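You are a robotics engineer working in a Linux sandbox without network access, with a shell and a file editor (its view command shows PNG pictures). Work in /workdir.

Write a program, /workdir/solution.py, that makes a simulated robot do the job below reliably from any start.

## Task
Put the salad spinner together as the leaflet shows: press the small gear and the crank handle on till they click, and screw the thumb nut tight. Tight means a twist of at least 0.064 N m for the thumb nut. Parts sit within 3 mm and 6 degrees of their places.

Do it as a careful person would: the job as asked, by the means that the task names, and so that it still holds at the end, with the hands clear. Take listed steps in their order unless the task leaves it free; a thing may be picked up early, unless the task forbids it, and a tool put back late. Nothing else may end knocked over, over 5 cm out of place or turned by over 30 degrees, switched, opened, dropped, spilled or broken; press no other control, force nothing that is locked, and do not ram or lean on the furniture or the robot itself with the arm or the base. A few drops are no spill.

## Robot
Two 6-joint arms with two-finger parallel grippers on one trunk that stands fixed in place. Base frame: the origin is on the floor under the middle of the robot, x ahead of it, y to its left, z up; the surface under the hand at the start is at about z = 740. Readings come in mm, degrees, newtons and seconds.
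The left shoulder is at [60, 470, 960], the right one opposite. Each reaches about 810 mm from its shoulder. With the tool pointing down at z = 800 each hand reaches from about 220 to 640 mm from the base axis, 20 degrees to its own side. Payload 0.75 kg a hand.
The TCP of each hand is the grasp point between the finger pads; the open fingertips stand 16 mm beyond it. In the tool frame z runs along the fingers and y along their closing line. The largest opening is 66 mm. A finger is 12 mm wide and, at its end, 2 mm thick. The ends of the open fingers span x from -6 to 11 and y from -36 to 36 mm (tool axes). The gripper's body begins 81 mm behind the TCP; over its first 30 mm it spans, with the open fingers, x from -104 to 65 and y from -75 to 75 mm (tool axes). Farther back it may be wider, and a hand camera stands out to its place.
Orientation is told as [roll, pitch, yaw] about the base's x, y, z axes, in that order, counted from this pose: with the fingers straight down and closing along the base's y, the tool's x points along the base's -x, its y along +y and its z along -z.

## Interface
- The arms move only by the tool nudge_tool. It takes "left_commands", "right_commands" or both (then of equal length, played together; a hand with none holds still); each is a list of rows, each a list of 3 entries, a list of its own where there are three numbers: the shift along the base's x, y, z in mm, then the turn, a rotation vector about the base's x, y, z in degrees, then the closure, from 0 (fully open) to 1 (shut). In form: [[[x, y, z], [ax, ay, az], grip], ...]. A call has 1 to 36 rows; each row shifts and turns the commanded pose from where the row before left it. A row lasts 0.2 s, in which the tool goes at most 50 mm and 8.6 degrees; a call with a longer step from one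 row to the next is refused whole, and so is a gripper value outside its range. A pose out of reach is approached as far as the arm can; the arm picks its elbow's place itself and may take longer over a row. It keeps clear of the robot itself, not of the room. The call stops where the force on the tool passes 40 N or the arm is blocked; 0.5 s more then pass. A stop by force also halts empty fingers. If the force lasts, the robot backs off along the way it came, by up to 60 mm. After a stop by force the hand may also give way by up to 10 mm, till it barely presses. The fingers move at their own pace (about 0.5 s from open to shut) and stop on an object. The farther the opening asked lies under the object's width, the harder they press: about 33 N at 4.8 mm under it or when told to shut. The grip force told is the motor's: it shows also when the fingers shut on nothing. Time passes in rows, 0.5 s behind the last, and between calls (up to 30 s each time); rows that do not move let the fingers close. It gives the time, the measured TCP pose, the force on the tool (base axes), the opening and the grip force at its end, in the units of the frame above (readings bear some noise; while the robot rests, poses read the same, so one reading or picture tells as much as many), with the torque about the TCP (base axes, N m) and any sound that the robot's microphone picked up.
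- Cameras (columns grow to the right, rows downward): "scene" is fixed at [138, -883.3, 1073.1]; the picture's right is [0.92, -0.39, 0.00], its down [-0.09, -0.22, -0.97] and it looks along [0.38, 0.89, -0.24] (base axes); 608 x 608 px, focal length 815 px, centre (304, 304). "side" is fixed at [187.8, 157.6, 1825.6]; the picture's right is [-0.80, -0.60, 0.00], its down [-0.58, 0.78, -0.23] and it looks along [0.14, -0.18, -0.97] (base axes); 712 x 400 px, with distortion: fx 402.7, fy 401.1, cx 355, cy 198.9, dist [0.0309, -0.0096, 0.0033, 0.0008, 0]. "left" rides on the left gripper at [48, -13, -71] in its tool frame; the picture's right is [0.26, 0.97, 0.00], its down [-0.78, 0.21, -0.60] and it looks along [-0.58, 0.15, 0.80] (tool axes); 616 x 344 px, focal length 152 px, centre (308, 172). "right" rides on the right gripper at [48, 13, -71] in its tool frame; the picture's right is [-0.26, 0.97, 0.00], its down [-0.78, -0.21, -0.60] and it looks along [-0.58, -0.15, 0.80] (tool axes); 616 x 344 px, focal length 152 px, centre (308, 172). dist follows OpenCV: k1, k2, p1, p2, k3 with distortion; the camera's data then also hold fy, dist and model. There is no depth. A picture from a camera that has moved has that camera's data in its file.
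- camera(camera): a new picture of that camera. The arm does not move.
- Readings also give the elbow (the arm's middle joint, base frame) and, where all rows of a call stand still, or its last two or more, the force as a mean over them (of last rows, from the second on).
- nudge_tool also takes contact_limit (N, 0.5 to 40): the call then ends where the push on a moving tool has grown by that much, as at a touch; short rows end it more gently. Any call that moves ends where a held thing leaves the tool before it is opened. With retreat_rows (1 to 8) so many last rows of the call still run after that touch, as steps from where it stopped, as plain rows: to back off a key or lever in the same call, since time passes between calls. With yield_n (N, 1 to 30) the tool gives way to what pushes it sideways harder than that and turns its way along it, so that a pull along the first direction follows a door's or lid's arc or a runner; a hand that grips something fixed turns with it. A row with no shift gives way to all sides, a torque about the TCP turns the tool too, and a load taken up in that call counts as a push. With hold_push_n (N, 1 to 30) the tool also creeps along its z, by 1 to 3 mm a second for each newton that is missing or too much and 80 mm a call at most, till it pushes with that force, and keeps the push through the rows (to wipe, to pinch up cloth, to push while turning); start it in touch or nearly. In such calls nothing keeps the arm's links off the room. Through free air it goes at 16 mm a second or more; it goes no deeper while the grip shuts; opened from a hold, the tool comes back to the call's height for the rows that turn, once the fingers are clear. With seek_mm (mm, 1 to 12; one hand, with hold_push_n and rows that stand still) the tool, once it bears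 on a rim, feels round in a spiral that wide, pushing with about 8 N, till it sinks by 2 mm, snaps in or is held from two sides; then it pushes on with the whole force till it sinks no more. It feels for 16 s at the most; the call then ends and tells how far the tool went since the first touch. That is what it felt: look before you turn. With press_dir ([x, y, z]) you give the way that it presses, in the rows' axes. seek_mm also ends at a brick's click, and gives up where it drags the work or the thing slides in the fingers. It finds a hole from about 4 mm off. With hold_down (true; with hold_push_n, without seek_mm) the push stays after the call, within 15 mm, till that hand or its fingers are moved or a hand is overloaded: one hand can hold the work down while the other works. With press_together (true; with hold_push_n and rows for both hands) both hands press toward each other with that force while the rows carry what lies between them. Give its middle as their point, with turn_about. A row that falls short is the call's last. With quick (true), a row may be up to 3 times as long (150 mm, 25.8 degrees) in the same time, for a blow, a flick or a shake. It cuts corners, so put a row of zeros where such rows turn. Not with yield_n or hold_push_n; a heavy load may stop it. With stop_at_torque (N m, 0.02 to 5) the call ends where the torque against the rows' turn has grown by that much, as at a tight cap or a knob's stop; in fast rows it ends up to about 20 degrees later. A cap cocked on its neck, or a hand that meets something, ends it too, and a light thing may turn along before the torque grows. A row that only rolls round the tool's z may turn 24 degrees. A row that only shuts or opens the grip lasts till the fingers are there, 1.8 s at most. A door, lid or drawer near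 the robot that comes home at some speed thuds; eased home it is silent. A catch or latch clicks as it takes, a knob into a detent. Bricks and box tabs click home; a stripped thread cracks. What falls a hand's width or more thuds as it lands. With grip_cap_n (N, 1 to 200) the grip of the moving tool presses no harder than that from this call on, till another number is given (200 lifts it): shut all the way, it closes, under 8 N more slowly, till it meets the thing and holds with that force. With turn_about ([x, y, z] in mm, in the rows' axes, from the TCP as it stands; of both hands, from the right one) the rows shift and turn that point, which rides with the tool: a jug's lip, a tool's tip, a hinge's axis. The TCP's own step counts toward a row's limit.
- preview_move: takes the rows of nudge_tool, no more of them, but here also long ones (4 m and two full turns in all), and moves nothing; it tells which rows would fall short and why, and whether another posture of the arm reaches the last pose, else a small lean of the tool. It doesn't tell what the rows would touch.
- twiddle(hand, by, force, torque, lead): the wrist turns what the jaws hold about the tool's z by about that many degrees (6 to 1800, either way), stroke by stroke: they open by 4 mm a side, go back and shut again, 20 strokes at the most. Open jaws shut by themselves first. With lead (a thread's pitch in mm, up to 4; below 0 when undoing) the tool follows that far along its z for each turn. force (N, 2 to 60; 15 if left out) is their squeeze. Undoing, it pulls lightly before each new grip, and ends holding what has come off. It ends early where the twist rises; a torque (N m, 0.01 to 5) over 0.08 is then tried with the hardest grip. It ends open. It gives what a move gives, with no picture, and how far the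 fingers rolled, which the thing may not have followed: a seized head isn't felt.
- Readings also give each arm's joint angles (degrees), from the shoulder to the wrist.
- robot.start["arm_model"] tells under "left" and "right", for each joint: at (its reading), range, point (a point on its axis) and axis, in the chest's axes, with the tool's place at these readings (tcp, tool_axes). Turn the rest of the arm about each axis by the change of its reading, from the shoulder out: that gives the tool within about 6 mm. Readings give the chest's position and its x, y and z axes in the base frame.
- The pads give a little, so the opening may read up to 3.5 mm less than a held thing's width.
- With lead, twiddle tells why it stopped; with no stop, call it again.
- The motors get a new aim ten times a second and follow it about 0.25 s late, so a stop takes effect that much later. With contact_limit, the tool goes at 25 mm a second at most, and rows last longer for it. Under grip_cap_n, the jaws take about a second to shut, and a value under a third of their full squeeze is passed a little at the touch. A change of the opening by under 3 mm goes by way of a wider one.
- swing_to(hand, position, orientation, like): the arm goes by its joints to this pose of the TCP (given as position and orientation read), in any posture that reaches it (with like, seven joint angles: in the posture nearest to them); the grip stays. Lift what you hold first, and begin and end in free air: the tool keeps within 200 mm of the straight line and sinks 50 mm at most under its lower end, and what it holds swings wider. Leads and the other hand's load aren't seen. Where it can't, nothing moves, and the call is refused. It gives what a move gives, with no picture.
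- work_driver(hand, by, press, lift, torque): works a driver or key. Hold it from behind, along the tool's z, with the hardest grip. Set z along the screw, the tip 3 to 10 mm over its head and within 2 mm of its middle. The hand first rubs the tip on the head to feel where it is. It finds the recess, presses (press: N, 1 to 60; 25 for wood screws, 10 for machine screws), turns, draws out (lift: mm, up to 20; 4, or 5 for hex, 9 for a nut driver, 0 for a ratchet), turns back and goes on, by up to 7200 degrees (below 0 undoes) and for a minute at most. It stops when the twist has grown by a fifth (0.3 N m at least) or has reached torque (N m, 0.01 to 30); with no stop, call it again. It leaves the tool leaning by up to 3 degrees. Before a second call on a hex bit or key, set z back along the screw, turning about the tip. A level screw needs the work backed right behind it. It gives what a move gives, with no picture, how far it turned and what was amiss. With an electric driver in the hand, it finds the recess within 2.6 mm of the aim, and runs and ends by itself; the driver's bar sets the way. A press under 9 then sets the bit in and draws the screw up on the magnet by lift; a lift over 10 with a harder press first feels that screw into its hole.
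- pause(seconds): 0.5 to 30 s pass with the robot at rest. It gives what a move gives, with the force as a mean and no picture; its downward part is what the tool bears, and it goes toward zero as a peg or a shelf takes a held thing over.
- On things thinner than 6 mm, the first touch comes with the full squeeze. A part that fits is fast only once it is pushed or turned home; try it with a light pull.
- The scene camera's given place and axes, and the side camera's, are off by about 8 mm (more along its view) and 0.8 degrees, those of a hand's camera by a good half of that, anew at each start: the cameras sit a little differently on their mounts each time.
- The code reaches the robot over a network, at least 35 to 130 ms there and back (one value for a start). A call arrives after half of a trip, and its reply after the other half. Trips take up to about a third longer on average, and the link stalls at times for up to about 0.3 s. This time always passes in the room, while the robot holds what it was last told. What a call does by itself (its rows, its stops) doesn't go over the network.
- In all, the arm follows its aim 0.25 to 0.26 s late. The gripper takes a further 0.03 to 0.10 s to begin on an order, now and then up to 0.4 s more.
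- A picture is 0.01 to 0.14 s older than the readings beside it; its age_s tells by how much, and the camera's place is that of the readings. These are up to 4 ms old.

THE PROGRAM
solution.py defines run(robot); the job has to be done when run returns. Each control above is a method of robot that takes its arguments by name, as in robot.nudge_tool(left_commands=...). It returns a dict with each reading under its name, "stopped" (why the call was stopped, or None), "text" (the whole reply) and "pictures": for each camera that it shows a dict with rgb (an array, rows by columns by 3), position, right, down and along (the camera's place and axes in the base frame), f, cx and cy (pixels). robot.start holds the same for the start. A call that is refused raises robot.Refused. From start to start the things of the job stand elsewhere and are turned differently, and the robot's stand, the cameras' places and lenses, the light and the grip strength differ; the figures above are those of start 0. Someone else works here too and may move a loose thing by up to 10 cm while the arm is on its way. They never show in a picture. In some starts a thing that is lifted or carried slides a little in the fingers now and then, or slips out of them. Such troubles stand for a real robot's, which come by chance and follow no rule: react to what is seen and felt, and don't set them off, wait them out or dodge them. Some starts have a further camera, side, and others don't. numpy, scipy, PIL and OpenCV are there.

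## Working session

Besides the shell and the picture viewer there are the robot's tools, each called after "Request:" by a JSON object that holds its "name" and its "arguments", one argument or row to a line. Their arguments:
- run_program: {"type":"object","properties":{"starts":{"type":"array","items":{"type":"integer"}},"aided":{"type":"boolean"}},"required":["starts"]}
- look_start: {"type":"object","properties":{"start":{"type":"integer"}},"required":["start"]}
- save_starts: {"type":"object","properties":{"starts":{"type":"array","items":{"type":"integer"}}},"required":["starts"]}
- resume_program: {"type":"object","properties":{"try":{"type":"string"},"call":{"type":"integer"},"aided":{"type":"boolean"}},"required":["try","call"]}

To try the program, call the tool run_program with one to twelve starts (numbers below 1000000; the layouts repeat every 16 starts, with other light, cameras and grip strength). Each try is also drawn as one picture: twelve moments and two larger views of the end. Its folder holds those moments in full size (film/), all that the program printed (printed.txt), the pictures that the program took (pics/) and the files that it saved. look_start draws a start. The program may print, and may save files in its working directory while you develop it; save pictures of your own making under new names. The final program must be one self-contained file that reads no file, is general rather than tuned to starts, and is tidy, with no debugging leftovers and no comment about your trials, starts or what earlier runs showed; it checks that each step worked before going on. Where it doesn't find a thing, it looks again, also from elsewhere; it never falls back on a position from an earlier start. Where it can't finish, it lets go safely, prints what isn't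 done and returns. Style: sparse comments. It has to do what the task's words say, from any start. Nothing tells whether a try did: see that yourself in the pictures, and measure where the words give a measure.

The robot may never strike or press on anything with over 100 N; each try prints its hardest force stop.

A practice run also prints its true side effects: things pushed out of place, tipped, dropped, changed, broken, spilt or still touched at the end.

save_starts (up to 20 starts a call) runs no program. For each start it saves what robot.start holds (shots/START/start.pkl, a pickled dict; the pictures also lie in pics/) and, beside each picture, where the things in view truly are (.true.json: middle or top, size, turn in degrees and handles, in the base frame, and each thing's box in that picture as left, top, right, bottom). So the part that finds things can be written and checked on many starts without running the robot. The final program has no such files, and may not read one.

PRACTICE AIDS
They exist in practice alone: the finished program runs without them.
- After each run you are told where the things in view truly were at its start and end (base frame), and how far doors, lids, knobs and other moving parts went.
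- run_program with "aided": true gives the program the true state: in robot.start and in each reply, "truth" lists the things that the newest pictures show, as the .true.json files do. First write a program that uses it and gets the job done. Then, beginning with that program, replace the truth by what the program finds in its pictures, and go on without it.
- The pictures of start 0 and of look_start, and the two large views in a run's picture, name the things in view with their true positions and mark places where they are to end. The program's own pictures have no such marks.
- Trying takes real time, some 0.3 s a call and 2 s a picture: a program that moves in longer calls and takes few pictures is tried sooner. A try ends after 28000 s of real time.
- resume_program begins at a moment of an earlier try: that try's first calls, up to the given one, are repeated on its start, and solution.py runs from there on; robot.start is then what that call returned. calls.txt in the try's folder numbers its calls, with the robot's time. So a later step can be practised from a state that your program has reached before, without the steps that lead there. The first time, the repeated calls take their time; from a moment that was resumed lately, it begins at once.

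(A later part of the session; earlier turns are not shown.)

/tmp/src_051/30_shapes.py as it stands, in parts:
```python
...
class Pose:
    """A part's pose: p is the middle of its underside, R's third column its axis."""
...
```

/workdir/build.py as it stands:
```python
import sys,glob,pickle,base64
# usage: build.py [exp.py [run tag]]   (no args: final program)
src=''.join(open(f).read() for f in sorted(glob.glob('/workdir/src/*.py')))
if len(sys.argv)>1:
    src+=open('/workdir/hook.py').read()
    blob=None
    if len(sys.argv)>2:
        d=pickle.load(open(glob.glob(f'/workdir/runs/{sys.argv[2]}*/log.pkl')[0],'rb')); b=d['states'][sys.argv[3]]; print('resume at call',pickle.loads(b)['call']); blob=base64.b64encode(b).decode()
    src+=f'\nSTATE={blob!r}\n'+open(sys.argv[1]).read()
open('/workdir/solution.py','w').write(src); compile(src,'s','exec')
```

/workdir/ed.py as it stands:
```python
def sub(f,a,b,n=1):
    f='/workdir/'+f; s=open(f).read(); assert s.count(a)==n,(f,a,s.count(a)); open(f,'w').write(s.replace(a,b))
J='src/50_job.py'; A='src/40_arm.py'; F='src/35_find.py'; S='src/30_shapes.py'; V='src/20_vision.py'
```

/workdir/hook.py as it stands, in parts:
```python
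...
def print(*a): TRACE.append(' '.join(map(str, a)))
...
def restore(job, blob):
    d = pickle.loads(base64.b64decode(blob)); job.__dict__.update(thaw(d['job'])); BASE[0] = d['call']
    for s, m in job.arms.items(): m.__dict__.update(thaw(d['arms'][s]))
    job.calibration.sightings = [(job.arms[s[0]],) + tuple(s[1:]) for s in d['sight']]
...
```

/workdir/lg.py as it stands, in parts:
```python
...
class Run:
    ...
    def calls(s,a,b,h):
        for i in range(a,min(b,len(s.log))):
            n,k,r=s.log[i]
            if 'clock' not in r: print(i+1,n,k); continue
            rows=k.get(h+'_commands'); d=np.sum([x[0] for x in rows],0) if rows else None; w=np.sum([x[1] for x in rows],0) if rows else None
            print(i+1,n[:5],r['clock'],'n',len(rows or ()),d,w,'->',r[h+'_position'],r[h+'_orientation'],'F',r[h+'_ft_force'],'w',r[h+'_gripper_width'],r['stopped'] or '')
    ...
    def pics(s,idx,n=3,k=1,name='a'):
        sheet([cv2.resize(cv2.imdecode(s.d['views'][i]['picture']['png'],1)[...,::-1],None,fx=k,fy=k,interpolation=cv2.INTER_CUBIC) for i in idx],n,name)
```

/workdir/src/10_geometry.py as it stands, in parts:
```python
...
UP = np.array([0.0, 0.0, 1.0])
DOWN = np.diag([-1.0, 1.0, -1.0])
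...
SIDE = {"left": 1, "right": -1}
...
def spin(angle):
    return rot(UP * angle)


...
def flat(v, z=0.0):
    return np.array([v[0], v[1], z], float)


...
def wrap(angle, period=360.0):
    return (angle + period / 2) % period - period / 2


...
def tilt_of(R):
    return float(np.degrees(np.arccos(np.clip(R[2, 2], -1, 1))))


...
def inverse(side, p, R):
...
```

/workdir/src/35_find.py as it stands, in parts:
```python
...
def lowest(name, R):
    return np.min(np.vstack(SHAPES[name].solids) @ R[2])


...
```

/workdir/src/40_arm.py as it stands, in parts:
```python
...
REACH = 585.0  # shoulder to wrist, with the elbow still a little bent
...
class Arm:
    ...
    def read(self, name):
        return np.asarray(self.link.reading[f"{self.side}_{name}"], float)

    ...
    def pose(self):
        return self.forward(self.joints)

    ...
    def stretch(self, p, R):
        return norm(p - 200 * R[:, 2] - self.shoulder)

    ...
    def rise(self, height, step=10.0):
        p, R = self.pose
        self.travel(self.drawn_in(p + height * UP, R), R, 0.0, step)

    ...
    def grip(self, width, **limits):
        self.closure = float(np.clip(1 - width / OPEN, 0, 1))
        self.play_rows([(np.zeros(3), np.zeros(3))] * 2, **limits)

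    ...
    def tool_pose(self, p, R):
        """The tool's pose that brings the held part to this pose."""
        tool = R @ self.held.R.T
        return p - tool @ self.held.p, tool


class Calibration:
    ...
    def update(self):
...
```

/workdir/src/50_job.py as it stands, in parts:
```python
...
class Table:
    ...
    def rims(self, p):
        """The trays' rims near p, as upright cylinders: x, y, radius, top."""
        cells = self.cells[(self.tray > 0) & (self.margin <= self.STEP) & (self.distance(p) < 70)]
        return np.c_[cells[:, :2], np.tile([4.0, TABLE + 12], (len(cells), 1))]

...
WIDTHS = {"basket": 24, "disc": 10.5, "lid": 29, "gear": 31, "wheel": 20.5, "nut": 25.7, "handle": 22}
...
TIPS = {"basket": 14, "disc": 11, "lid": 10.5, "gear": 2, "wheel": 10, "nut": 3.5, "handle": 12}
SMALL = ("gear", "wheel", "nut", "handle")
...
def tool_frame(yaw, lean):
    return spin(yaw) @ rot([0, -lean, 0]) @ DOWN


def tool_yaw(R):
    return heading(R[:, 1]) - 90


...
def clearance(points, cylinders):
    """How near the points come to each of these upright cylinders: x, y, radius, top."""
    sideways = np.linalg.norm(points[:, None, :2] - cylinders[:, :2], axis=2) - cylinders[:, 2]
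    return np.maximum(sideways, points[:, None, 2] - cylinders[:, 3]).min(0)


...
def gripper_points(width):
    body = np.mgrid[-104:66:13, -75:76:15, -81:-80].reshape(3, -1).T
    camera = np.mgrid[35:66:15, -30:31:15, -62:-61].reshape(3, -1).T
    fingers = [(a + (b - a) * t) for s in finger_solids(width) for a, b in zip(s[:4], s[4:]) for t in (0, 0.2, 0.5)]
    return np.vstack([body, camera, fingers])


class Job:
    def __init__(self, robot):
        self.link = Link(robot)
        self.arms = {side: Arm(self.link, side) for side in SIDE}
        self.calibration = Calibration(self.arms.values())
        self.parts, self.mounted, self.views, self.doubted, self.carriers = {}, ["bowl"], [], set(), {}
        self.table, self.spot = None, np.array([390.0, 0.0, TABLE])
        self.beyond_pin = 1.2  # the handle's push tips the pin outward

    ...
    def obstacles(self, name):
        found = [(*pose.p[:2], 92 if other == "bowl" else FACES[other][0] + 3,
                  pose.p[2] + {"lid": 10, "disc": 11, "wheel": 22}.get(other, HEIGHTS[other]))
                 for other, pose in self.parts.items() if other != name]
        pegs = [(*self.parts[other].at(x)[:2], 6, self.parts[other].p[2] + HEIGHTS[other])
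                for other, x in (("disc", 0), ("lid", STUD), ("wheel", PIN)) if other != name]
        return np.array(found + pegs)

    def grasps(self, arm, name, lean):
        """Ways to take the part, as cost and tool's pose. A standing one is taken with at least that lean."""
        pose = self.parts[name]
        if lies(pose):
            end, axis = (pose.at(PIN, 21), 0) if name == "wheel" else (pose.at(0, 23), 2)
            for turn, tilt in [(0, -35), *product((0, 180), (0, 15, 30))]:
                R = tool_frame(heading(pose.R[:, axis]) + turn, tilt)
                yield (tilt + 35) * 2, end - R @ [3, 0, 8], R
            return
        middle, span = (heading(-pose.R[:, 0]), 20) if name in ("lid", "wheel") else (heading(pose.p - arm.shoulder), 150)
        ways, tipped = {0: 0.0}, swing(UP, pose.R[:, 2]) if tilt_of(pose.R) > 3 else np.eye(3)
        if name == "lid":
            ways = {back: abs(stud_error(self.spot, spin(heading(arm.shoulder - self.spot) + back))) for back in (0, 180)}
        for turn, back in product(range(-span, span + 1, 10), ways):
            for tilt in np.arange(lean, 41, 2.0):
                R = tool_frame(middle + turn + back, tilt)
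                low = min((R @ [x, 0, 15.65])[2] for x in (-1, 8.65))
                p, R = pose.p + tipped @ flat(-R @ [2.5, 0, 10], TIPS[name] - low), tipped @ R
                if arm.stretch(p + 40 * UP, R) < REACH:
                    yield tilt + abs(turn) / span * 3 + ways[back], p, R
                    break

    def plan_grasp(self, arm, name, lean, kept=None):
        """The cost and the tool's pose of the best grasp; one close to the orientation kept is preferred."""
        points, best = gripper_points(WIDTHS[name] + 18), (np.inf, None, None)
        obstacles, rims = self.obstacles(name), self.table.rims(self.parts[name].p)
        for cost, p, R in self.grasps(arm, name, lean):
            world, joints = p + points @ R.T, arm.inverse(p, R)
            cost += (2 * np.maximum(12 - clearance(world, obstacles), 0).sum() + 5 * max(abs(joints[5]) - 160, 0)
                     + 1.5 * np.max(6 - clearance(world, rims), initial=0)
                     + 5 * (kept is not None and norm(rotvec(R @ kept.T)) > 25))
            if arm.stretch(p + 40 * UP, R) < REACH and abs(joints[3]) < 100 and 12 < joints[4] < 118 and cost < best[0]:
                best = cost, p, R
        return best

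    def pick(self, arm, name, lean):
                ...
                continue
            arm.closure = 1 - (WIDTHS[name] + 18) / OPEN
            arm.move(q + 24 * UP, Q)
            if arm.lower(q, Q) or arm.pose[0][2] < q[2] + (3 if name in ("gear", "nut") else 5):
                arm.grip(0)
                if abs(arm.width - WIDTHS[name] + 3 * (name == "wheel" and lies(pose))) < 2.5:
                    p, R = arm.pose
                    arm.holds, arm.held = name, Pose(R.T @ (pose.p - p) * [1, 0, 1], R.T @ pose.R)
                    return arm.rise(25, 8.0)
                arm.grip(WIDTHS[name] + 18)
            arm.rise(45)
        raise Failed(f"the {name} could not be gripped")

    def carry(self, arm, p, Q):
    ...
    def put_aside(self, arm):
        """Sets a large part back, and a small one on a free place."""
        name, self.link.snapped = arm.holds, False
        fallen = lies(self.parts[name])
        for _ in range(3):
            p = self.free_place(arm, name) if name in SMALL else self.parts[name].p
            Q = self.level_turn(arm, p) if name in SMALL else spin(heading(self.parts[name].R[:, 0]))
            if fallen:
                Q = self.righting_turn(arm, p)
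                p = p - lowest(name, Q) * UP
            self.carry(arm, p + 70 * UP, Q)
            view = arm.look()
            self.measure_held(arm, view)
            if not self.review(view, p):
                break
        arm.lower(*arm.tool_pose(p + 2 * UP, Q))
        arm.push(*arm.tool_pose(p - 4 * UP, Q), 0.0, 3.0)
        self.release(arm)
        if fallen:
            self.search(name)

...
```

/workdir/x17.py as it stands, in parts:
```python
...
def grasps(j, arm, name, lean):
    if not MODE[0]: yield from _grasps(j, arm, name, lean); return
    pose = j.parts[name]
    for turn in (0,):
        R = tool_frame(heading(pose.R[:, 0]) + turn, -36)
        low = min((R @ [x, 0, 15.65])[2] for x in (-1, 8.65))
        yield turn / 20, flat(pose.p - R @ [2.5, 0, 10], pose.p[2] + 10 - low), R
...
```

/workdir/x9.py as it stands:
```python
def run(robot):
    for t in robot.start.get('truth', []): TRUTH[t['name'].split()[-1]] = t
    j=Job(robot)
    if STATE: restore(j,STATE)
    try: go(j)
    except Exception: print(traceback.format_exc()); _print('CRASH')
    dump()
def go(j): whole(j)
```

```bash
cd /workdir; cat > t66.py <<'E'
from lg import *
r=Run('055_start94')
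idx=[i for i,v in enumerate(r.d['views']) if 20<=v['call']<=75][:9]
print(idx,[r.d['views'][i]['call'] for i in idx])
r.pics(idx,3,0.8)
r.calls(28,44,'right')
for i in idx:
    t=r.d['views'][i]['truth']; print(r.d['views'][i]['call'],[(k,np.round(t[k]['centre'][:2]),round(t[k].get('yaw',0))) for k in ('gear','bowl','tray','wheel') if k in t])
E
python3 t66.py | cut -c1-250
```

```text
[9, 10, 11, 12, 13, 14, 15, 16, 17] [21, 25, 28, 33, 39, 45, 51, 57, 63]
29 nudge 57.3 n 0 None None -> [301.4, -344.1, 1015.1] [1.0, -3.6, 74.3] F [4.7, 1.8, 0.5] w 65.8 
30 nudge 60.5 n 0 None None -> [301.0, -344.1, 1015.1] [1.1, -3.6, 74.3] F [2.7, 1.3, -0.1] w 65.8 
31 nudge 63.2 n 10 [ 146.18  267.64 -150.84] [ -2.52   2.64 -40.61] -> [443.9, -79.0, 863.0] [0.9, 0.5, 34.4] F [-7.2, -7.7, -0.8] w 65.8 
32 nudge 64.3 n 2 [  0.42  -3.55 -64.52] [ 1.16  0.11 -1.17] -> [444.0, -80.6, 802.8] [1.6, -0.6, 33.1] F [0.8, 1.4, 2.1] w 65.8 
33 camera {'camera': 'right'}
34 nudge 65.5 n 2 [  4.87   7.19 -16.37] [ 0.83 -0.58 10.49] -> [448.5, -76.9, 786.4] [2.1, -1.0, 42.1] F [-8.6, -8.6, 7.2] w 49.0 
35 nudge 66.5 n 2 [ -4.77  -3.34 -20.21] [-1.09  0.27  1.48] -> [448.3, -78.8, 769.4] [1.7, -0.7, 44.0] F [-2.0, -2.3, 10.4] w 49.2 
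36 nudge 67.4 n 1 [-1.82  2.13 -6.35] [ 0.04 -0.11 -0.72] -> [449.4, -77.2, 769.2] [1.4, -1.3, 43.0] F [0.4, -0.9, 17.9] w 49.0 
37 nudge 69.0 n 5 [ 6.61  5.84 68.22] [ 1.8  -1.64  0.1 ] -> [446.7, -75.2, 804.3] [1.7, -0.9, 43.9] F [1.7, 2.1, -3.8] w 48.9 
38 nudge 70.4 n 1 [ -6.3   -7.12 -26.57] [-1.75  1.81 -0.31] -> [444.3, -76.4, 799.2] [1.9, -0.6, 43.8] F [1.0, 0.1, 0.5] w 65.8 
39 camera {'camera': 'right'}
40 nudge 71.9 n 1 [  5.31   2.88 -13.27] [ 0.53 -0.84 -0.27] -> [445.9, -75.3, 783.3] [1.8, -0.6, 43.9] F [-5.2, -5.9, 2.0] w 48.9 
41 nudge 72.9 n 2 [ -2.25  -4.23 -18.64] [-0.48  0.3  -0.41] -> [446.2, -76.2, 769.6] [1.7, -1.0, 43.3] F [0.5, 0.5, 6.6] w 48.9 
42 nudge 73.8 n 1 [ 3.7   2.92 -3.23] [ 0.4  -0.41  0.36] -> [448.5, -74.8, 769.5] [1.5, -1.5, 43.2] F [-8.4, -8.3, 11.8] w 48.9 
43 nudge 75.6 n 5 [ 2.41  3.83 64.64] [ 1.18 -1.18  0.23] -> [448.3, -75.6, 807.1] [1.5, -1.2, 43.7] F [0.7, 1.0, -4.8] w 49.2 
44 nudge 76.5 n 1 [ -7.49  -6.47 -29.94] [-1.81  2.17 -0.1 ] -> [446.8, -76.6, 799.3] [1.6, -0.5, 43.7] F [1.1, 0.2, 2.7] w 66.3 
21 [('gear', array([446., -80.]), 88), ('bowl', array([486.,  50.]), -173), ('tray', array([555., 332.]), -84), ('wheel', array([ 445., -324.]), -90)]
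25 [('gear', array([446., -80.]), 88), ('bowl', array([526.,  -9.]), -175), ('tray', array([ 540., -255.]), -90), ('wheel', array([ 445., -324.]), -90)]
28 [('gear', array([446., -80.]), 88), ('bowl', array([529., -14.]), -175), ('tray', array([555., 332.]), -84), ('wheel', array([ 445., -324.]), -90)]
33 [('gear', array([446., -80.]), 88), ('bowl', array([529., -14.]), -175), ('tray', array([555., 332.]), -84), ('wheel', array([ 445., -324.]), -90)]
39 [('gear', array([446., -80.]), 88), ('bowl', array([533.,  -8.]), -175), ('tray', array([555., 332.]), -84), ('wheel', array([ 446., -323.]), -90)]
45 [('gear', array([446., -80.]), 88), ('bowl', array([534.,  -6.]), -175), ('tray', array([555., 332.]), -84), ('wheel', array([ 447., -321.]), -90)]
51 [('gear', array([446., -80.]), 88), ('bowl', array([534.,  -6.]), -175), ('tray', array([555., 332.]), -84), ('wheel', array([ 447., -320.]), -91)]
57 [('gear', array([446., -80.]), 88), ('bowl', array([534.,  -6.]), -175), ('tray', array([555., 332.]), -84), ('wheel', array([ 449., -318.]), -91)]
63 [('gear', array([446., -80.]), 88), ('bowl', array([534.,  -6.]), -175), ('tray', array([555., 332.]), -84), ('wheel', array([ 449., -317.]), -91)]
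```

View /workdir/v/a.png

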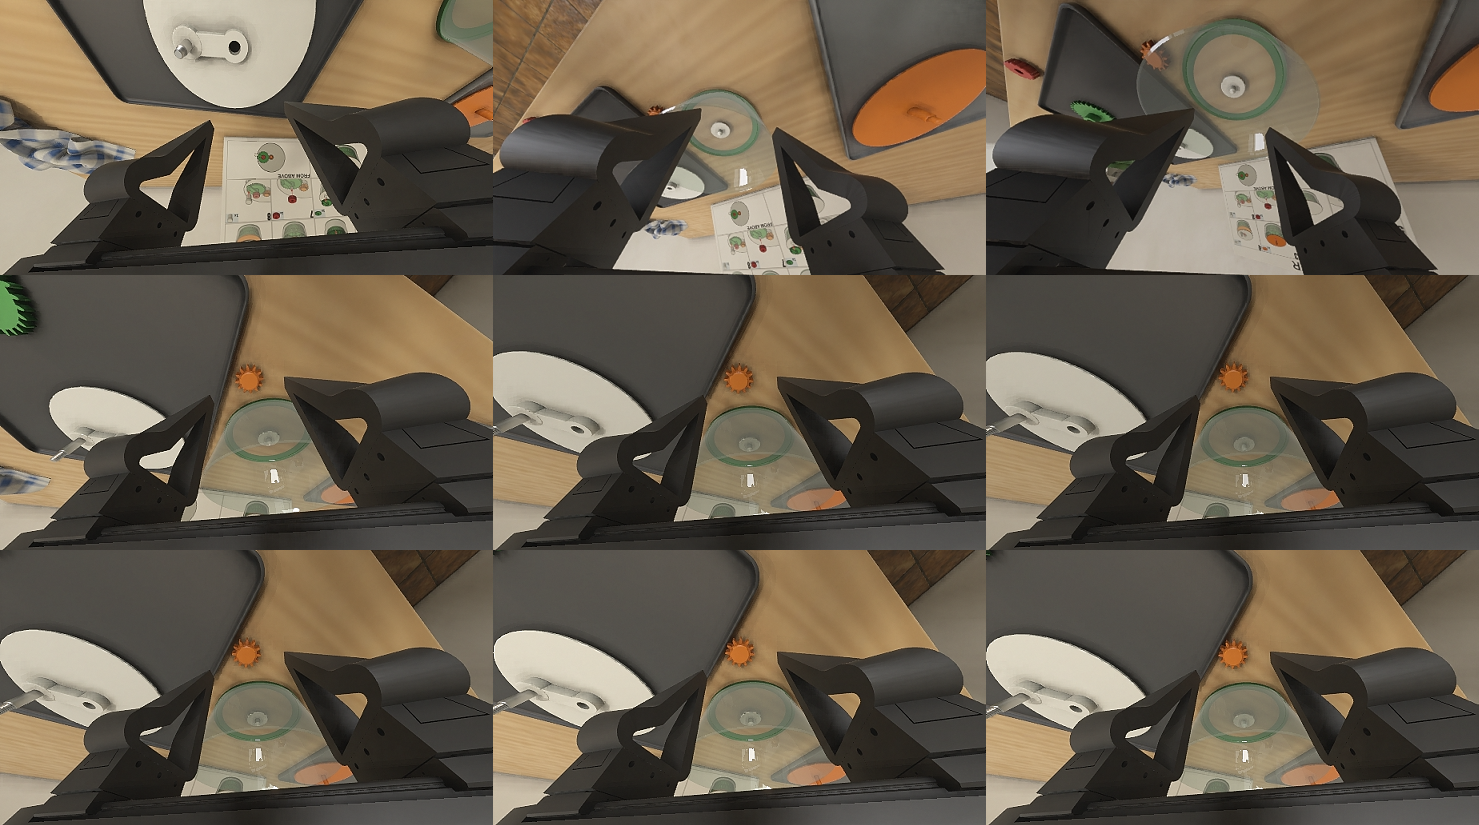

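```bash
cd /workdir; cp -r src /tmp/src_055; cat > e10.py <<'E'
from ed import *
sub(J,'''            for tilt in np.arange(lean, 41, 2.0):
                R = tool_frame(middle + turn + back, tilt)
                low = min((R @ [x, 0, 15.65])[2] for x in (-1, 8.65))
                p, R = pose.p + tipped @ flat(-R @ [2.5, 0, 10], TIPS[name] - low), tipped @ R
                if arm.stretch(p + 40 * UP, R) < REACH:
                    yield tilt + abs(turn) / span * 3 + ways[back], p, R
                    break
''','''            tilt = lean
            while tilt < 41:
                R = tool_frame(middle + turn + back, tilt)
                low = min((R @ [x, 0, 15.65])[2] for x in (-1, 8.65))
                p, R = pose.p + tipped @ flat(-R @ [2.5, 0, 10], TIPS[name] - low), tipped @ R
                if arm.stretch(p + 40 * UP, R) < REACH:
                    yield tilt + abs(turn) / span * 3 + ways[back], p, R
                    tilt += 7 if name in SMALL else 40
                tilt += 2
''')
sub(J,'''                     + 1.5 * np.max(6 - clearance(world, rims), initial=0)
''','''                     + 3 * np.max(6 - clearance(world, rims), initial=0)
                     + 30 * sum(abs(wrap(tool_yaw(R) - yaw, 180)) < 25 for yaw in self.blocked.get(name, ()))
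''')
sub(J,'''                arm.grip(WIDTHS[name] + 18)
            arm.rise(45)
''','''                arm.grip(WIDTHS[name] + 18)
            self.blocked.setdefault(name, []).append(tool_yaw(Q))
            arm.rise(45)
''')
sub(J,'''                    return arm.rise(25, 8.0)''','''                    self.blocked.pop(name, None)
                    return arm.rise(25, 8.0)''')
sub(J,'''        self.parts, self.mounted, self.views, self.doubted, self.carriers = {}, ["bowl"], [], set(), {}
''','''        self.parts, self.mounted, self.views = {}, ["bowl"], []
        self.doubted, self.carriers, self.blocked = set(), {}, {}
''')
E
python3 e10.py; cat > t70.py <<'E'
import glob,pickle,base64,sys,time
from lg import Run
import numpy as np
src=''.join(open(f).read() for f in sorted(glob.glob('/workdir/src/*.py')))+open('hook.py').read()
G={}; exec(src,G); globals().update({k:v for k,v in G.items() if not k.startswith('__') and k!='print'})
r=Run('055_start94')
class Rb:
    start=r.log[28][2]
j=Job(Rb()); restore(j,base64.b64encode(r.d['states']['0']))
j.parts['bowl'].p=np.array([523.1,-22.8,741.6])
f=[f for f in r.fits if f['name']=='gear' and f['view']==12][-1]; j.parts['gear']=Pose(*f['result'][:2]); print(j.parts['gear'].p)
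print(j.table.rims(j.parts['gear'].p)[::4,:2].T)
for side,a in j.arms.items():
    pts=gripper_points(WIDTHS['gear']+18); ob,rims=j.obstacles('gear'),j.table.rims(j.parts['gear'].p); out=[]
    for cost,q,Q in j.grasps(a,'gear',0):
        w=q+pts@Q.T; c1,c2=clearance(w,ob).min(),clearance(w,rims).min()
        out.append((round(cost+2*np.maximum(12-clearance(w,ob),0).sum()+3*max(6-c2,0)),round(tool_yaw(Q)),round(tilt_of(Q@DOWN)),round(c1),round(c2),np.round(a.inverse(q,Q)[3:5])))
    for o in sorted(out,key=lambda o:o[0])[:14]: print(side,o)
    t=time.time(); c,p,R=j.plan_grasp(a,'gear',0); print(c,R is not None and (tool_yaw(R),tilt_of(R@DOWN)),time.time()-t)
E
python3 t70.py
```

```text
[446.09 -85.36 740.76]
[[ 384.  400.  416.  432.  448.  464.  480.  496.]
 [-116. -116. -116. -116. -116. -116. -116. -116.]]
left (118, -15, 38, -18, 0, array([-39.,  50.]))
left (124, -55, 28, -36, 6, array([-3., 43.]))
left (130, -25, 32, -28, 0, array([-27.,  48.]))
left (134, -55, 37, -36, 6, array([-3., 25.]))
left (135, -45, 28, -36, 3, array([-10.,  45.]))
left (136, -35, 30, -34, 2, array([-19.,  44.]))
left (139, -35, 39, -31, 1, array([-35.,  30.]))
left (140, -65, 28, -44, 10, array([ 5., 45.]))
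left (142, -45, 37, -36, 3, array([-19.,  27.]))
left (146, -65, 37, -42, 10, array([14., 27.]))
left (152, -75, 30, -49, 14, array([14., 44.]))
left (157, -85, 32, -50, 18, array([22., 48.]))
left (169, -75, 39, -53, 14, array([29., 30.]))
left (172, -95, 38, -54, 18, array([34., 50.]))
117.99713276389137 (-15.193002139820322, 37.99999999999999) 0.10072541236877441
right (55, 45, 18, 2, 1, array([ 2., 33.]))
right (56, 55, 18, -4, 4, array([ 8., 33.]))
right (60, 35, 18, 2, -2, array([-4., 33.]))
right (61, 55, 27, -2, 4, array([18., 19.]))
right (61, 65, 18, -9, 6, array([14., 35.]))
right (62, 45, 27, 2, 1, array([ 2., 18.]))
right (66, 55, 9, -13, 4, array([ 4., 48.]))
right (67, 45, 9, -9, 1, array([ 2., 48.]))
right (68, 35, 27, 3, -1, array([-15.,  19.]))
right (69, 65, 9, -18, 7, array([ 6., 49.]))
right (70, 45, 36, 2, 1, array([2., 2.]))
right (70, 65, 27, -7, 4, array([29., 23.]))
right (72, 35, 9, -8, -2, array([-0., 48.]))
right (73, 55, 0, -21, 4, array([ 2., 64.]))
54.69191417046674 (44.892092982127394, 17.999999999999986) 0.2538022994995117
```

```bash
cd /workdir; cat > e11.py <<'E'
from ed import *
sub(J,'''                p = p - lowest(name, Q) * UP
''','''                p = p - lowest(name, Q) * UP
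            elif name in SMALL and not 25 < arm.inverse(*arm.tool_pose(p, Q))[4] < 110:
                Q = spin(-55 * SIDE[arm.side]) @ Q
''')
E
python3 e11.py; sed 's/def go(j): whole(j)/def go(j): whole(j, 1, 1)/' x9.py > x18.py; echo >> x18.py; echo "after(Job, 'put_aside', lambda j, r, arm: f'{ori_s(arm)} {arm.joints} {tr(\"gear\")} {tr(\"bowl\")}')" >> x18.py; echo "after(Arm, 'lower', lambda arm, r, p, R: '' if r else f'yaw {tool_yaw(R):.0f} lean {tilt_of(R@DOWN):.0f}')" >> x18.py; python3 build.py x18.py 055_start94 0
```

```text
resume at call 21
```

Request:
{"name": "resume_program", "arguments": {
  "try": "055_start94",
  "call": 28,
  "aided": true
}}

```text
start 94: the program ran to its end; ended at 126 s after 53 calls; force stops 0; side effects: none; picture: runs/056_start94/film.png
truly, at the start (base frame, mm): spinner bowl middle [486.0, 50.0, 783.0], turned -173.0 degrees; spinner basket middle [475.0, 373.0, 776.0], turned -84.0 degrees; drive disc middle [638.0, 285.0, 766.0], turned -84.0 degrees; spinner lid middle [606.0, -231.0, 771.0], turned -85.0 degrees; crank wheel middle [445.0, -324.0, 762.0], turned -90.0 degrees; small gear middle [446.0, -80.0, 747.0], turned 88.0 degrees; thumb nut middle [349.0, -287.0, 747.0], turned 167.0 degrees; crank handle middle [491.0, -450.0, 755.0], turned -14.0 degrees; black parts tray middle [540.0, -255.0, 746.0], turned -90.0 degrees
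truly, at the end (base frame, mm): spinner bowl middle [401.0, 12.0, 783.0], turned -174.0 degrees; spinner basket middle [475.0, 373.0, 776.0], turned -84.0 degrees; drive disc middle [638.0, 285.0, 766.0], turned -84.0 degrees; spinner lid middle [606.0, -232.0, 771.0], turned -85.0 degrees; crank wheel middle [445.0, -326.0, 762.0], turned -90.0 degrees; small gear middle [418.0, -206.0, 751.0], turned 135.0 degrees; thumb nut middle [349.0, -287.0, 747.0], turned 167.0 degrees; crank handle middle [491.0, -450.0, 755.0], turned -14.0 degrees; black parts tray middle [540.0, -256.0, 746.0], turned -90.0 degrees; grey parts tray middle [555.0, 332.0, 746.0], turned -84.0 degrees; green napkin middle [548.0, -586.0, 758.0]
[]
```

```bash
cd /workdir; cut -c1-200 runs/056_start94/trace.txt; python3 build.py x11.py
```

```text
 26 inspect: bowl (522.8,-22.4,741.3 y0 t0.5 s1.00/204) T(529,-14 z740 y-175 t0)
 26 choose_spot: 404.0,4.0,740.0
 38 lower: BLOCKED 1.0,2.0,2.8
 38 lower: yaw 45 lean 18
 40 pick: gear (446.5,-85.0,740.1 y-3 t0.0 s0.91/75) r lean16 q6 2 str482 w30.9 held 5.0,-0.0,18.4 T(443,-86 z755 y87 t2)
 40 free_place: 416.0,-212.0,744.0
 51 push: 0.0 (416.4,-210.4,745.3 y44 t0.6) T(418,-206 z744 y135 t3) F-1
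 53 put_aside: r lean21 q6 -87 str406 [ 27.57  28.87 106.67  32.91  38.27 -87.07] T(418,-206 z744 y135 t0) T(529,-14 z740 y-175 t0)
 56 inspect: bowl (530.4,-20.3,742.8 y-0 t0.3 s1.00/257) T(529,-14 z740 y-175 t0)
 68 lower: BLOCKED 0.9,1.8,3.4
 68 lower: yaw -47 lean 11
 72 inspect: bowl (402.8,7.1,743.5 y-0 t0.5 s0.96/226) T(401,12 z740 y-174 t0)
== 1 at call 72 clock 121.2 pics 7 cpu 4 wall 208
```

Request:
{"name": "run_program", "arguments": {
  "starts": [96,97,98,99,112,113,114,115],
  "aided": true
}}

```text
start 96: the program ran to its end; ended at 1181 s after 965 calls; force stops 0; side effects: none; picture: runs/057_start96/film.png
truly, at the start (base frame, mm): spinner bowl middle [516.0, -26.0, 783.0], turned 6.0 degrees; spinner basket middle [367.0, 336.0, 776.0], turned -89.0 degrees; drive disc middle [521.0, 232.0, 766.0], turned -89.0 degrees; spinner lid middle [497.0, -257.0, 771.0], turned -91.0 degrees; crank wheel middle [304.0, -365.0, 762.0], turned 93.0 degrees; small gear middle [381.0, 18.0, 747.0], turned -8.0 degrees; thumb nut middle [266.0, 21.0, 747.0], turned -18.0 degrees; crank handle middle [389.0, -103.0, 755.0], turned -173.0 degrees; grey parts tray middle [443.0, 286.0, 746.0], turned -89.0 degrees; black parts tray middle [434.0, -301.0, 746.0], turned -91.0 degrees
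truly, at the end (base frame, mm): spinner bowl middle [390.0, 4.0, 783.0], turned 2.0 degrees; spinner basket middle [390.0, 3.0, 781.0], turned -134.0 degrees; drive disc middle [391.0, 3.0, 829.0], turned -160.0 degrees; spinner lid middle [391.0, 2.0, 847.0], turned -84.0 degrees; crank wheel middle [397.0, -58.0, 859.0], turned -81.0 degrees; small gear middle [391.0, 3.0, 848.0], turned 33.0 degrees; thumb nut middle [396.0, -48.0, 870.0], turned -45.0 degrees; crank handle middle [547.0, -332.0, 759.0], turned -62.0 degrees; black parts tray middle [438.0, -299.0, 746.0], turned -91.0 degrees; grey parts tray middle [443.0, 286.0, 746.0], turned -90.0 degrees; green napkin middle [447.0, -636.0, 758.0]
['Trouble INJECT wheel at 200/336 -> T(363,-202 z744 y-6 t0)', 'Trouble: injected.', 'Trouble INJECT handle at 90/370 -> T(552,-333 z744 y146 t180', 'Trouble: injected.', 'Trouble: the handle does not click on.', 'Trouble: the handle does not click on.', 'Trouble: the handle does not click on.', 'Trouble: the handle could not be gripped.', 'Trouble: the handle does not click on.', 'NOT DONE press the crank handle on']

start 97: the program ran to its end; ended at 1173 s after 893 calls; force stops 0; side effects: none; picture: runs/057_start97/film.png
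truly, at the start (base frame, mm): spinner bowl middle [465.0, 35.0, 783.0], turned -90.0 degrees; spinner basket middle [353.0, 382.0, 776.0], turned -89.0 degrees; drive disc middle [508.0, 280.0, 766.0], turned -89.0 degrees; spinner lid middle [502.0, -210.0, 771.0], turned -90.0 degrees; crank wheel middle [320.0, -308.0, 762.0], turned 27.0 degrees; small gear middle [314.0, -216.0, 751.0], turned -148.0 degrees; thumb nut middle [330.0, -71.0, 747.0], turned -135.0 degrees; crank handle middle [391.0, -416.0, 755.0], turned -20.0 degrees; grey parts tray middle [429.0, 334.0, 746.0], turned -89.0 degrees; black parts tray middle [440.0, -255.0, 746.0], turned -90.0 degrees; spinner leaflet middle [804.0, 90.0, 873.0], turned -91.0 degrees
truly, at the end (base frame, mm): spinner bowl middle [374.0, 1.0, 783.0], turned -82.0 degrees; spinner basket middle [375.0, 1.0, 781.0], turned -123.0 degrees; drive disc middle [375.0, 2.0, 829.0], turned -114.0 degrees; spinner lid middle [376.0, 2.0, 847.0], turned 40.0 degrees; crank wheel middle [372.0, -277.0, 763.0], turned -165.0 degrees; small gear middle [375.0, 2.0, 848.0], turned -127.0 degrees; thumb nut middle [485.0, -457.0, 747.0], turned 170.0 degrees; crank handle middle [391.0, -416.0, 755.0], turned -20.0 degrees; grey parts tray middle [429.0, 334.0, 746.0], turned -89.0 degrees; black parts tray middle [440.0, -255.0, 746.0], turned -90.0 degrees; green napkin middle [447.0, -586.0, 758.0]
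['Trouble INJECT wheel at 37/350 -> T(327,-289 z744 y27 t0)', 'Trouble: injected.', 'Trouble: the wheel does not go on.', 'Trouble: the wheel sits askew in the fingers.', 'Trouble: the wheel sits askew in the fingers.', 'Trouble: the wheel sits askew in the fingers.', 'Trouble: the wheel does not go on.', 'NOT DONE put the crank wheel on']

start 98: the program ran to its end; ended at 239 s after 186 calls; force stops 0; side effects: none; picture: runs/057_start98/film.png
truly, at the start (base frame, mm): spinner bowl middle [555.0, 84.0, 783.0], turned -99.0 degrees; spinner basket middle [423.0, 420.0, 776.0], turned -88.0 degrees; drive disc middle [580.0, 321.0, 766.0], turned -88.0 degrees; spinner lid middle [552.0, -160.0, 771.0], turned -90.0 degrees; crank wheel middle [388.0, -316.0, 762.0], turned -17.0 degrees; small gear middle [365.0, 28.0, 747.0], turned -134.0 degrees; thumb nut middle [291.0, -65.0, 747.0], turned 2.0 degrees; crank handle middle [290.0, -222.0, 755.0], turned -103.0 degrees; grey parts tray middle [500.0, 373.0, 746.0], turned -88.0 degrees; black parts tray middle [490.0, -205.0, 746.0], turned -90.0 degrees
truly, at the end (base frame, mm): spinner bowl middle [367.0, 32.0, 783.0], turned -95.0 degrees; spinner basket middle [367.0, 32.0, 781.0], turned -135.0 degrees; drive disc middle [367.0, 31.0, 829.0], turned -126.0 degrees; spinner lid middle [552.0, -160.0, 771.0], turned -90.0 degrees; crank wheel middle [388.0, -316.0, 762.0], turned -17.0 degrees; small gear middle [373.0, -168.0, 751.0], turned -117.0 degrees; thumb nut middle [313.0, -416.0, 747.0], turned 69.0 degrees; crank handle middle [290.0, -222.0, 755.0], turned -103.0 degrees; grey parts tray middle [500.0, 373.0, 746.0], turned -88.0 degrees; black parts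 tray middle [490.0, -205.0, 746.0], turned -90.0 degrees; green napkin middle [497.0, -536.0, 758.0]
['Trouble: the lid is out of reach.', 'Trouble: the lid is out of reach.', 'Trouble: the lid is out of reach.', 'Trouble: the lid is out of reach.', 'Trouble: the lid is out of reach.', 'Trouble: the lid is out of reach.', 'NOT DONE put the lid on']

start 99: the program ran to its end; ended at 146 s after 118 calls; force stops 0; side effects: none; picture: runs/057_start99/film.png
truly, at the start (base frame, mm): spinner bowl middle [445.0, 73.0, 783.0], turned -105.0 degrees; spinner basket middle [426.0, 444.0, 776.0], turned -98.0 degrees; drive disc middle [562.0, 318.0, 766.0], turned -98.0 degrees; spinner lid middle [552.0, -160.0, 771.0], turned -90.0 degrees; crank wheel middle [377.0, -290.0, 762.0], turned 84.0 degrees; small gear middle [423.0, -117.0, 751.0], turned 126.0 degrees; thumb nut middle [516.0, -333.0, 751.0], turned -117.0 degrees; crank handle middle [560.0, -287.0, 759.0], turned 79.0 degrees; black parts tray middle [490.0, -205.0, 746.0], turned -90.0 degrees; grey parts tray middle [493.0, 384.0, 746.0], turned -98.0 degrees; green napkin middle [497.0, -536.0, 758.0]
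truly, at the end (base frame, mm): spinner bowl middle [376.0, 70.0, 783.0], turned -105.0 degrees; spinner basket middle [375.0, 70.0, 781.0], turned -146.0 degrees; drive disc middle [376.0, 70.0, 829.0], turned -133.0 degrees; spinner lid middle [552.0, -160.0, 771.0], turned -90.0 degrees; crank wheel middle [377.0, -290.0, 762.0], turned 84.0 degrees; small gear middle [423.0, -117.0, 751.0], turned 126.0 degrees; thumb nut middle [516.0, -333.0, 751.0], turned -117.0 degrees; crank handle middle [560.0, -287.0, 759.0], turned 79.0 degrees; grey parts tray middle [493.0, 384.0, 746.0], turned -98.0 degrees; black parts tray middle [490.0, -205.0, 746.0], turned -90.0 degrees; green napkin middle [497.0, -536.0, 758.0]
['Trouble: the lid is out of reach.', 'Trouble: the lid is out of reach.', 'Trouble: the lid is out of reach.', 'Trouble: the lid is out of reach.', 'Trouble: the lid is out of reach.', 'Trouble: the lid is out of reach.', 'NOT DONE put the lid on']

start 112: the program ran to its end; ended at 1017 s after 775 calls; force stops 0; side effects: none; picture: runs/057_start112/film.png
truly, at the start (base frame, mm): spinner bowl middle [516.0, -26.0, 783.0], turned 6.0 degrees; spinner basket middle [367.0, 336.0, 776.0], turned -89.0 degrees; drive disc middle [521.0, 232.0, 766.0], turned -89.0 degrees; spinner lid middle [497.0, -257.0, 771.0], turned -91.0 degrees; crank wheel middle [304.0, -365.0, 762.0], turned 93.0 degrees; small gear middle [381.0, 18.0, 747.0], turned -8.0 degrees; thumb nut middle [266.0, 21.0, 747.0], turned -18.0 degrees; crank handle middle [389.0, -103.0, 755.0], turned -173.0 degrees; grey parts tray middle [443.0, 286.0, 746.0], turned -89.0 degrees; black parts tray middle [434.0, -301.0, 746.0], turned -91.0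 degrees
truly, at the end (base frame, mm): spinner bowl middle [372.0, -1.0, 783.0], turned 7.0 degrees; spinner basket middle [373.0, -1.0, 781.0], turned -109.0 degrees; drive disc middle [373.0, 0.0, 829.0], turned -119.0 degrees; spinner lid middle [373.0, -1.0, 847.0], turned 48.0 degrees; crank wheel middle [375.0, -47.0, 853.0], turned 72.0 degrees; small gear middle [373.0, 0.0, 848.0], turned 54.0 degrees; thumb nut middle [419.0, -406.0, 751.0], turned -75.0 degrees; crank handle middle [558.0, -412.0, 759.0], turned 145.0 degrees; grey parts tray middle [443.0, 286.0, 746.0], turned -89.0 degrees; black parts tray middle [434.0, -300.0, 746.0], turned -91.0 degrees
['Trouble INJECT wheel at 223/424 -> T(352,-175 z743 y75 t7)', 'Trouble: injected.', 'Trouble: the wheel sits askew in the fingers.', 'Trouble: the wheel is not in its place.', 'Trouble: the wheel sits askew in the fingers.', 'Trouble: the right arm was stopped on its way.', 'Trouble: the right arm was stopped on its way.', 'NOT DONE put the crank wheel on']

start 113: the program ran to its end; ended at 894 s after 721 calls; force stops 29, the hardest at 56 N; side effects: none; picture: runs/057_start113/film.png
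truly, at the start (base frame, mm): spinner bowl middle [465.0, 35.0, 783.0], turned -90.0 degrees; spinner basket middle [353.0, 382.0, 776.0], turned -89.0 degrees; drive disc middle [508.0, 280.0, 766.0], turned -89.0 degrees; spinner lid middle [502.0, -210.0, 771.0], turned -90.0 degrees; crank wheel middle [320.0, -308.0, 762.0], turned 27.0 degrees; small gear middle [314.0, -216.0, 751.0], turned -148.0 degrees; thumb nut middle [330.0, -71.0, 747.0], turned -135.0 degrees; crank handle middle [391.0, -416.0, 755.0], turned -20.0 degrees; grey parts tray middle [429.0, 334.0, 746.0], turned -89.0 degrees; black parts tray middle [440.0, -255.0, 746.0], turned -90.0 degrees
truly, at the end (base frame, mm): spinner bowl middle [339.0, 37.0, 783.0], turned -80.0 degrees; spinner basket middle [339.0, 38.0, 781.0], turned -135.0 degrees; drive disc middle [340.0, 42.0, 836.0], turned 32.0 degrees; spinner lid middle [340.0, 43.0, 851.0], turned 15.0 degrees; crank wheel middle [397.0, 50.0, 864.0], turned -34.0 degrees; small gear middle [340.0, 41.0, 855.0], turned 91.0 degrees; thumb nut middle [389.0, 55.0, 875.0], turned -110.0 degrees; crank handle middle [416.0, -203.0, 755.0], turned 34.0 degrees; grey parts tray middle [429.0, 334.0, 746.0], turned -89.0 degrees; black parts tray middle [441.0, -254.0, 746.0], turned -90.0 degrees; green napkin middle [447.0, -586.0, 758.0]
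['Trouble INJECT wheel at 59/316 -> T(339,-260 z744 y19 t0)', 'Trouble: injected.', 'Trouble: the right arm was stopped on its way.', 'Trouble: the nut is not tight.', 'Trouble: the nut is not tight.', 'Trouble INJECT handle at 224/412 -> T(416,-203 z739 y34 t83)', 'Trouble: injected.', 'Trouble: the handle could not be gripped.', 'Trouble: the handle could not be gripped.', 'Trouble: the handle could not be gripped.', 'Trouble: the handle could not be gripped.', 'Trouble: the handle could not be gripped.', 'NOT DONE press the crank handle on']

start 114: the program ran to its end; ended at 240 s after 182 calls; force stops 0; side effects: none; picture: runs/057_start114/film.png
truly, at the start (base frame, mm): spinner bowl middle [555.0, 84.0, 783.0], turned -99.0 degrees; spinner basket middle [423.0, 420.0, 776.0], turned -88.0 degrees; drive disc middle [580.0, 321.0, 766.0], turned -88.0 degrees; spinner lid middle [552.0, -160.0, 771.0], turned -90.0 degrees; crank wheel middle [388.0, -316.0, 762.0], turned -17.0 degrees; small gear middle [365.0, 28.0, 747.0], turned -134.0 degrees; thumb nut middle [291.0, -65.0, 747.0], turned 2.0 degrees; crank handle middle [290.0, -222.0, 755.0], turned -103.0 degrees; black parts tray middle [490.0, -205.0, 746.0], turned -90.0 degrees; grey parts tray middle [500.0, 373.0, 746.0], turned -88.0 degrees
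truly, at the end (base frame, mm): spinner bowl middle [347.0, 33.0, 783.0], turned -101.0 degrees; spinner basket middle [347.0, 33.0, 781.0], turned -137.0 degrees; drive disc middle [347.0, 33.0, 829.0], turned -128.0 degrees; spinner lid middle [552.0, -160.0, 771.0], turned -90.0 degrees; crank wheel middle [388.0, -316.0, 762.0], turned -17.0 degrees; small gear middle [371.0, -162.0, 751.0], turned -148.0 degrees; thumb nut middle [315.0, -415.0, 747.0], turned 29.0 degrees; crank handle middle [290.0, -222.0, 755.0], turned -103.0 degrees; grey parts tray middle [500.0, 373.0, 746.0], turned -88.0 degrees; black parts tray middle [490.0, -205.0, 746.0], turned -90.0 degrees; green napkin middle [497.0, -536.0, 758.0]
['Trouble: the lid is out of reach.', 'Trouble: the lid is out of reach.', 'Trouble: the lid is out of reach.', 'Trouble: the lid is out of reach.', 'Trouble: the lid is out of reach.', 'Trouble: the lid is out of reach.', 'NOT DONE put the lid on']

start 115: the program ran to its end; ended at 215 s after 166 calls; force stops 0; side effects: none; picture: runs/057_start115/film.png
truly, at the start (base frame, mm): spinner bowl middle [445.0, 73.0, 783.0], turned -105.0 degrees; spinner basket middle [426.0, 444.0, 776.0], turned -98.0 degrees; drive disc middle [562.0, 318.0, 766.0], turned -98.0 degrees; spinner lid middle [552.0, -160.0, 771.0], turned -90.0 degrees; crank wheel middle [377.0, -290.0, 762.0], turned 84.0 degrees; small gear middle [423.0, -117.0, 751.0], turned 126.0 degrees; thumb nut middle [516.0, -333.0, 751.0], turned -117.0 degrees; crank handle middle [560.0, -287.0, 759.0], turned 79.0 degrees; black parts tray middle [490.0, -205.0, 746.0], turned -90.0 degrees
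truly, at the end (base frame, mm): spinner bowl middle [412.0, 28.0, 783.0], turned -108.0 degrees; spinner basket middle [412.0, 29.0, 781.0], turned -147.0 degrees; drive disc middle [412.0, 29.0, 829.0], turned -133.0 degrees; spinner lid middle [556.0, -157.0, 771.0], turned -91.0 degrees; crank wheel middle [379.0, -285.0, 762.0], turned 83.0 degrees; small gear middle [376.0, -173.0, 751.0], turned -156.0 degrees; thumb nut middle [518.0, -330.0, 751.0], turned -118.0 degrees; crank handle middle [563.0, -284.0, 759.0], turned 78.0 degrees; grey parts tray middle [493.0, 384.0, 746.0], turned -98.0 degrees; black parts tray middle [494.0, -201.0, 746.0], turned -91.0 degrees; green napkin middle [497.0, -536.0, 758.0]
['Trouble: the lid is out of reach.', 'Trouble: the lid is out of reach.', 'Trouble: the lid is out of reach.', 'Trouble: the lid is out of reach.', 'Trouble: the lid is out of reach.', 'Trouble: the lid is out of reach.', 'NOT DONE put the lid on']
```

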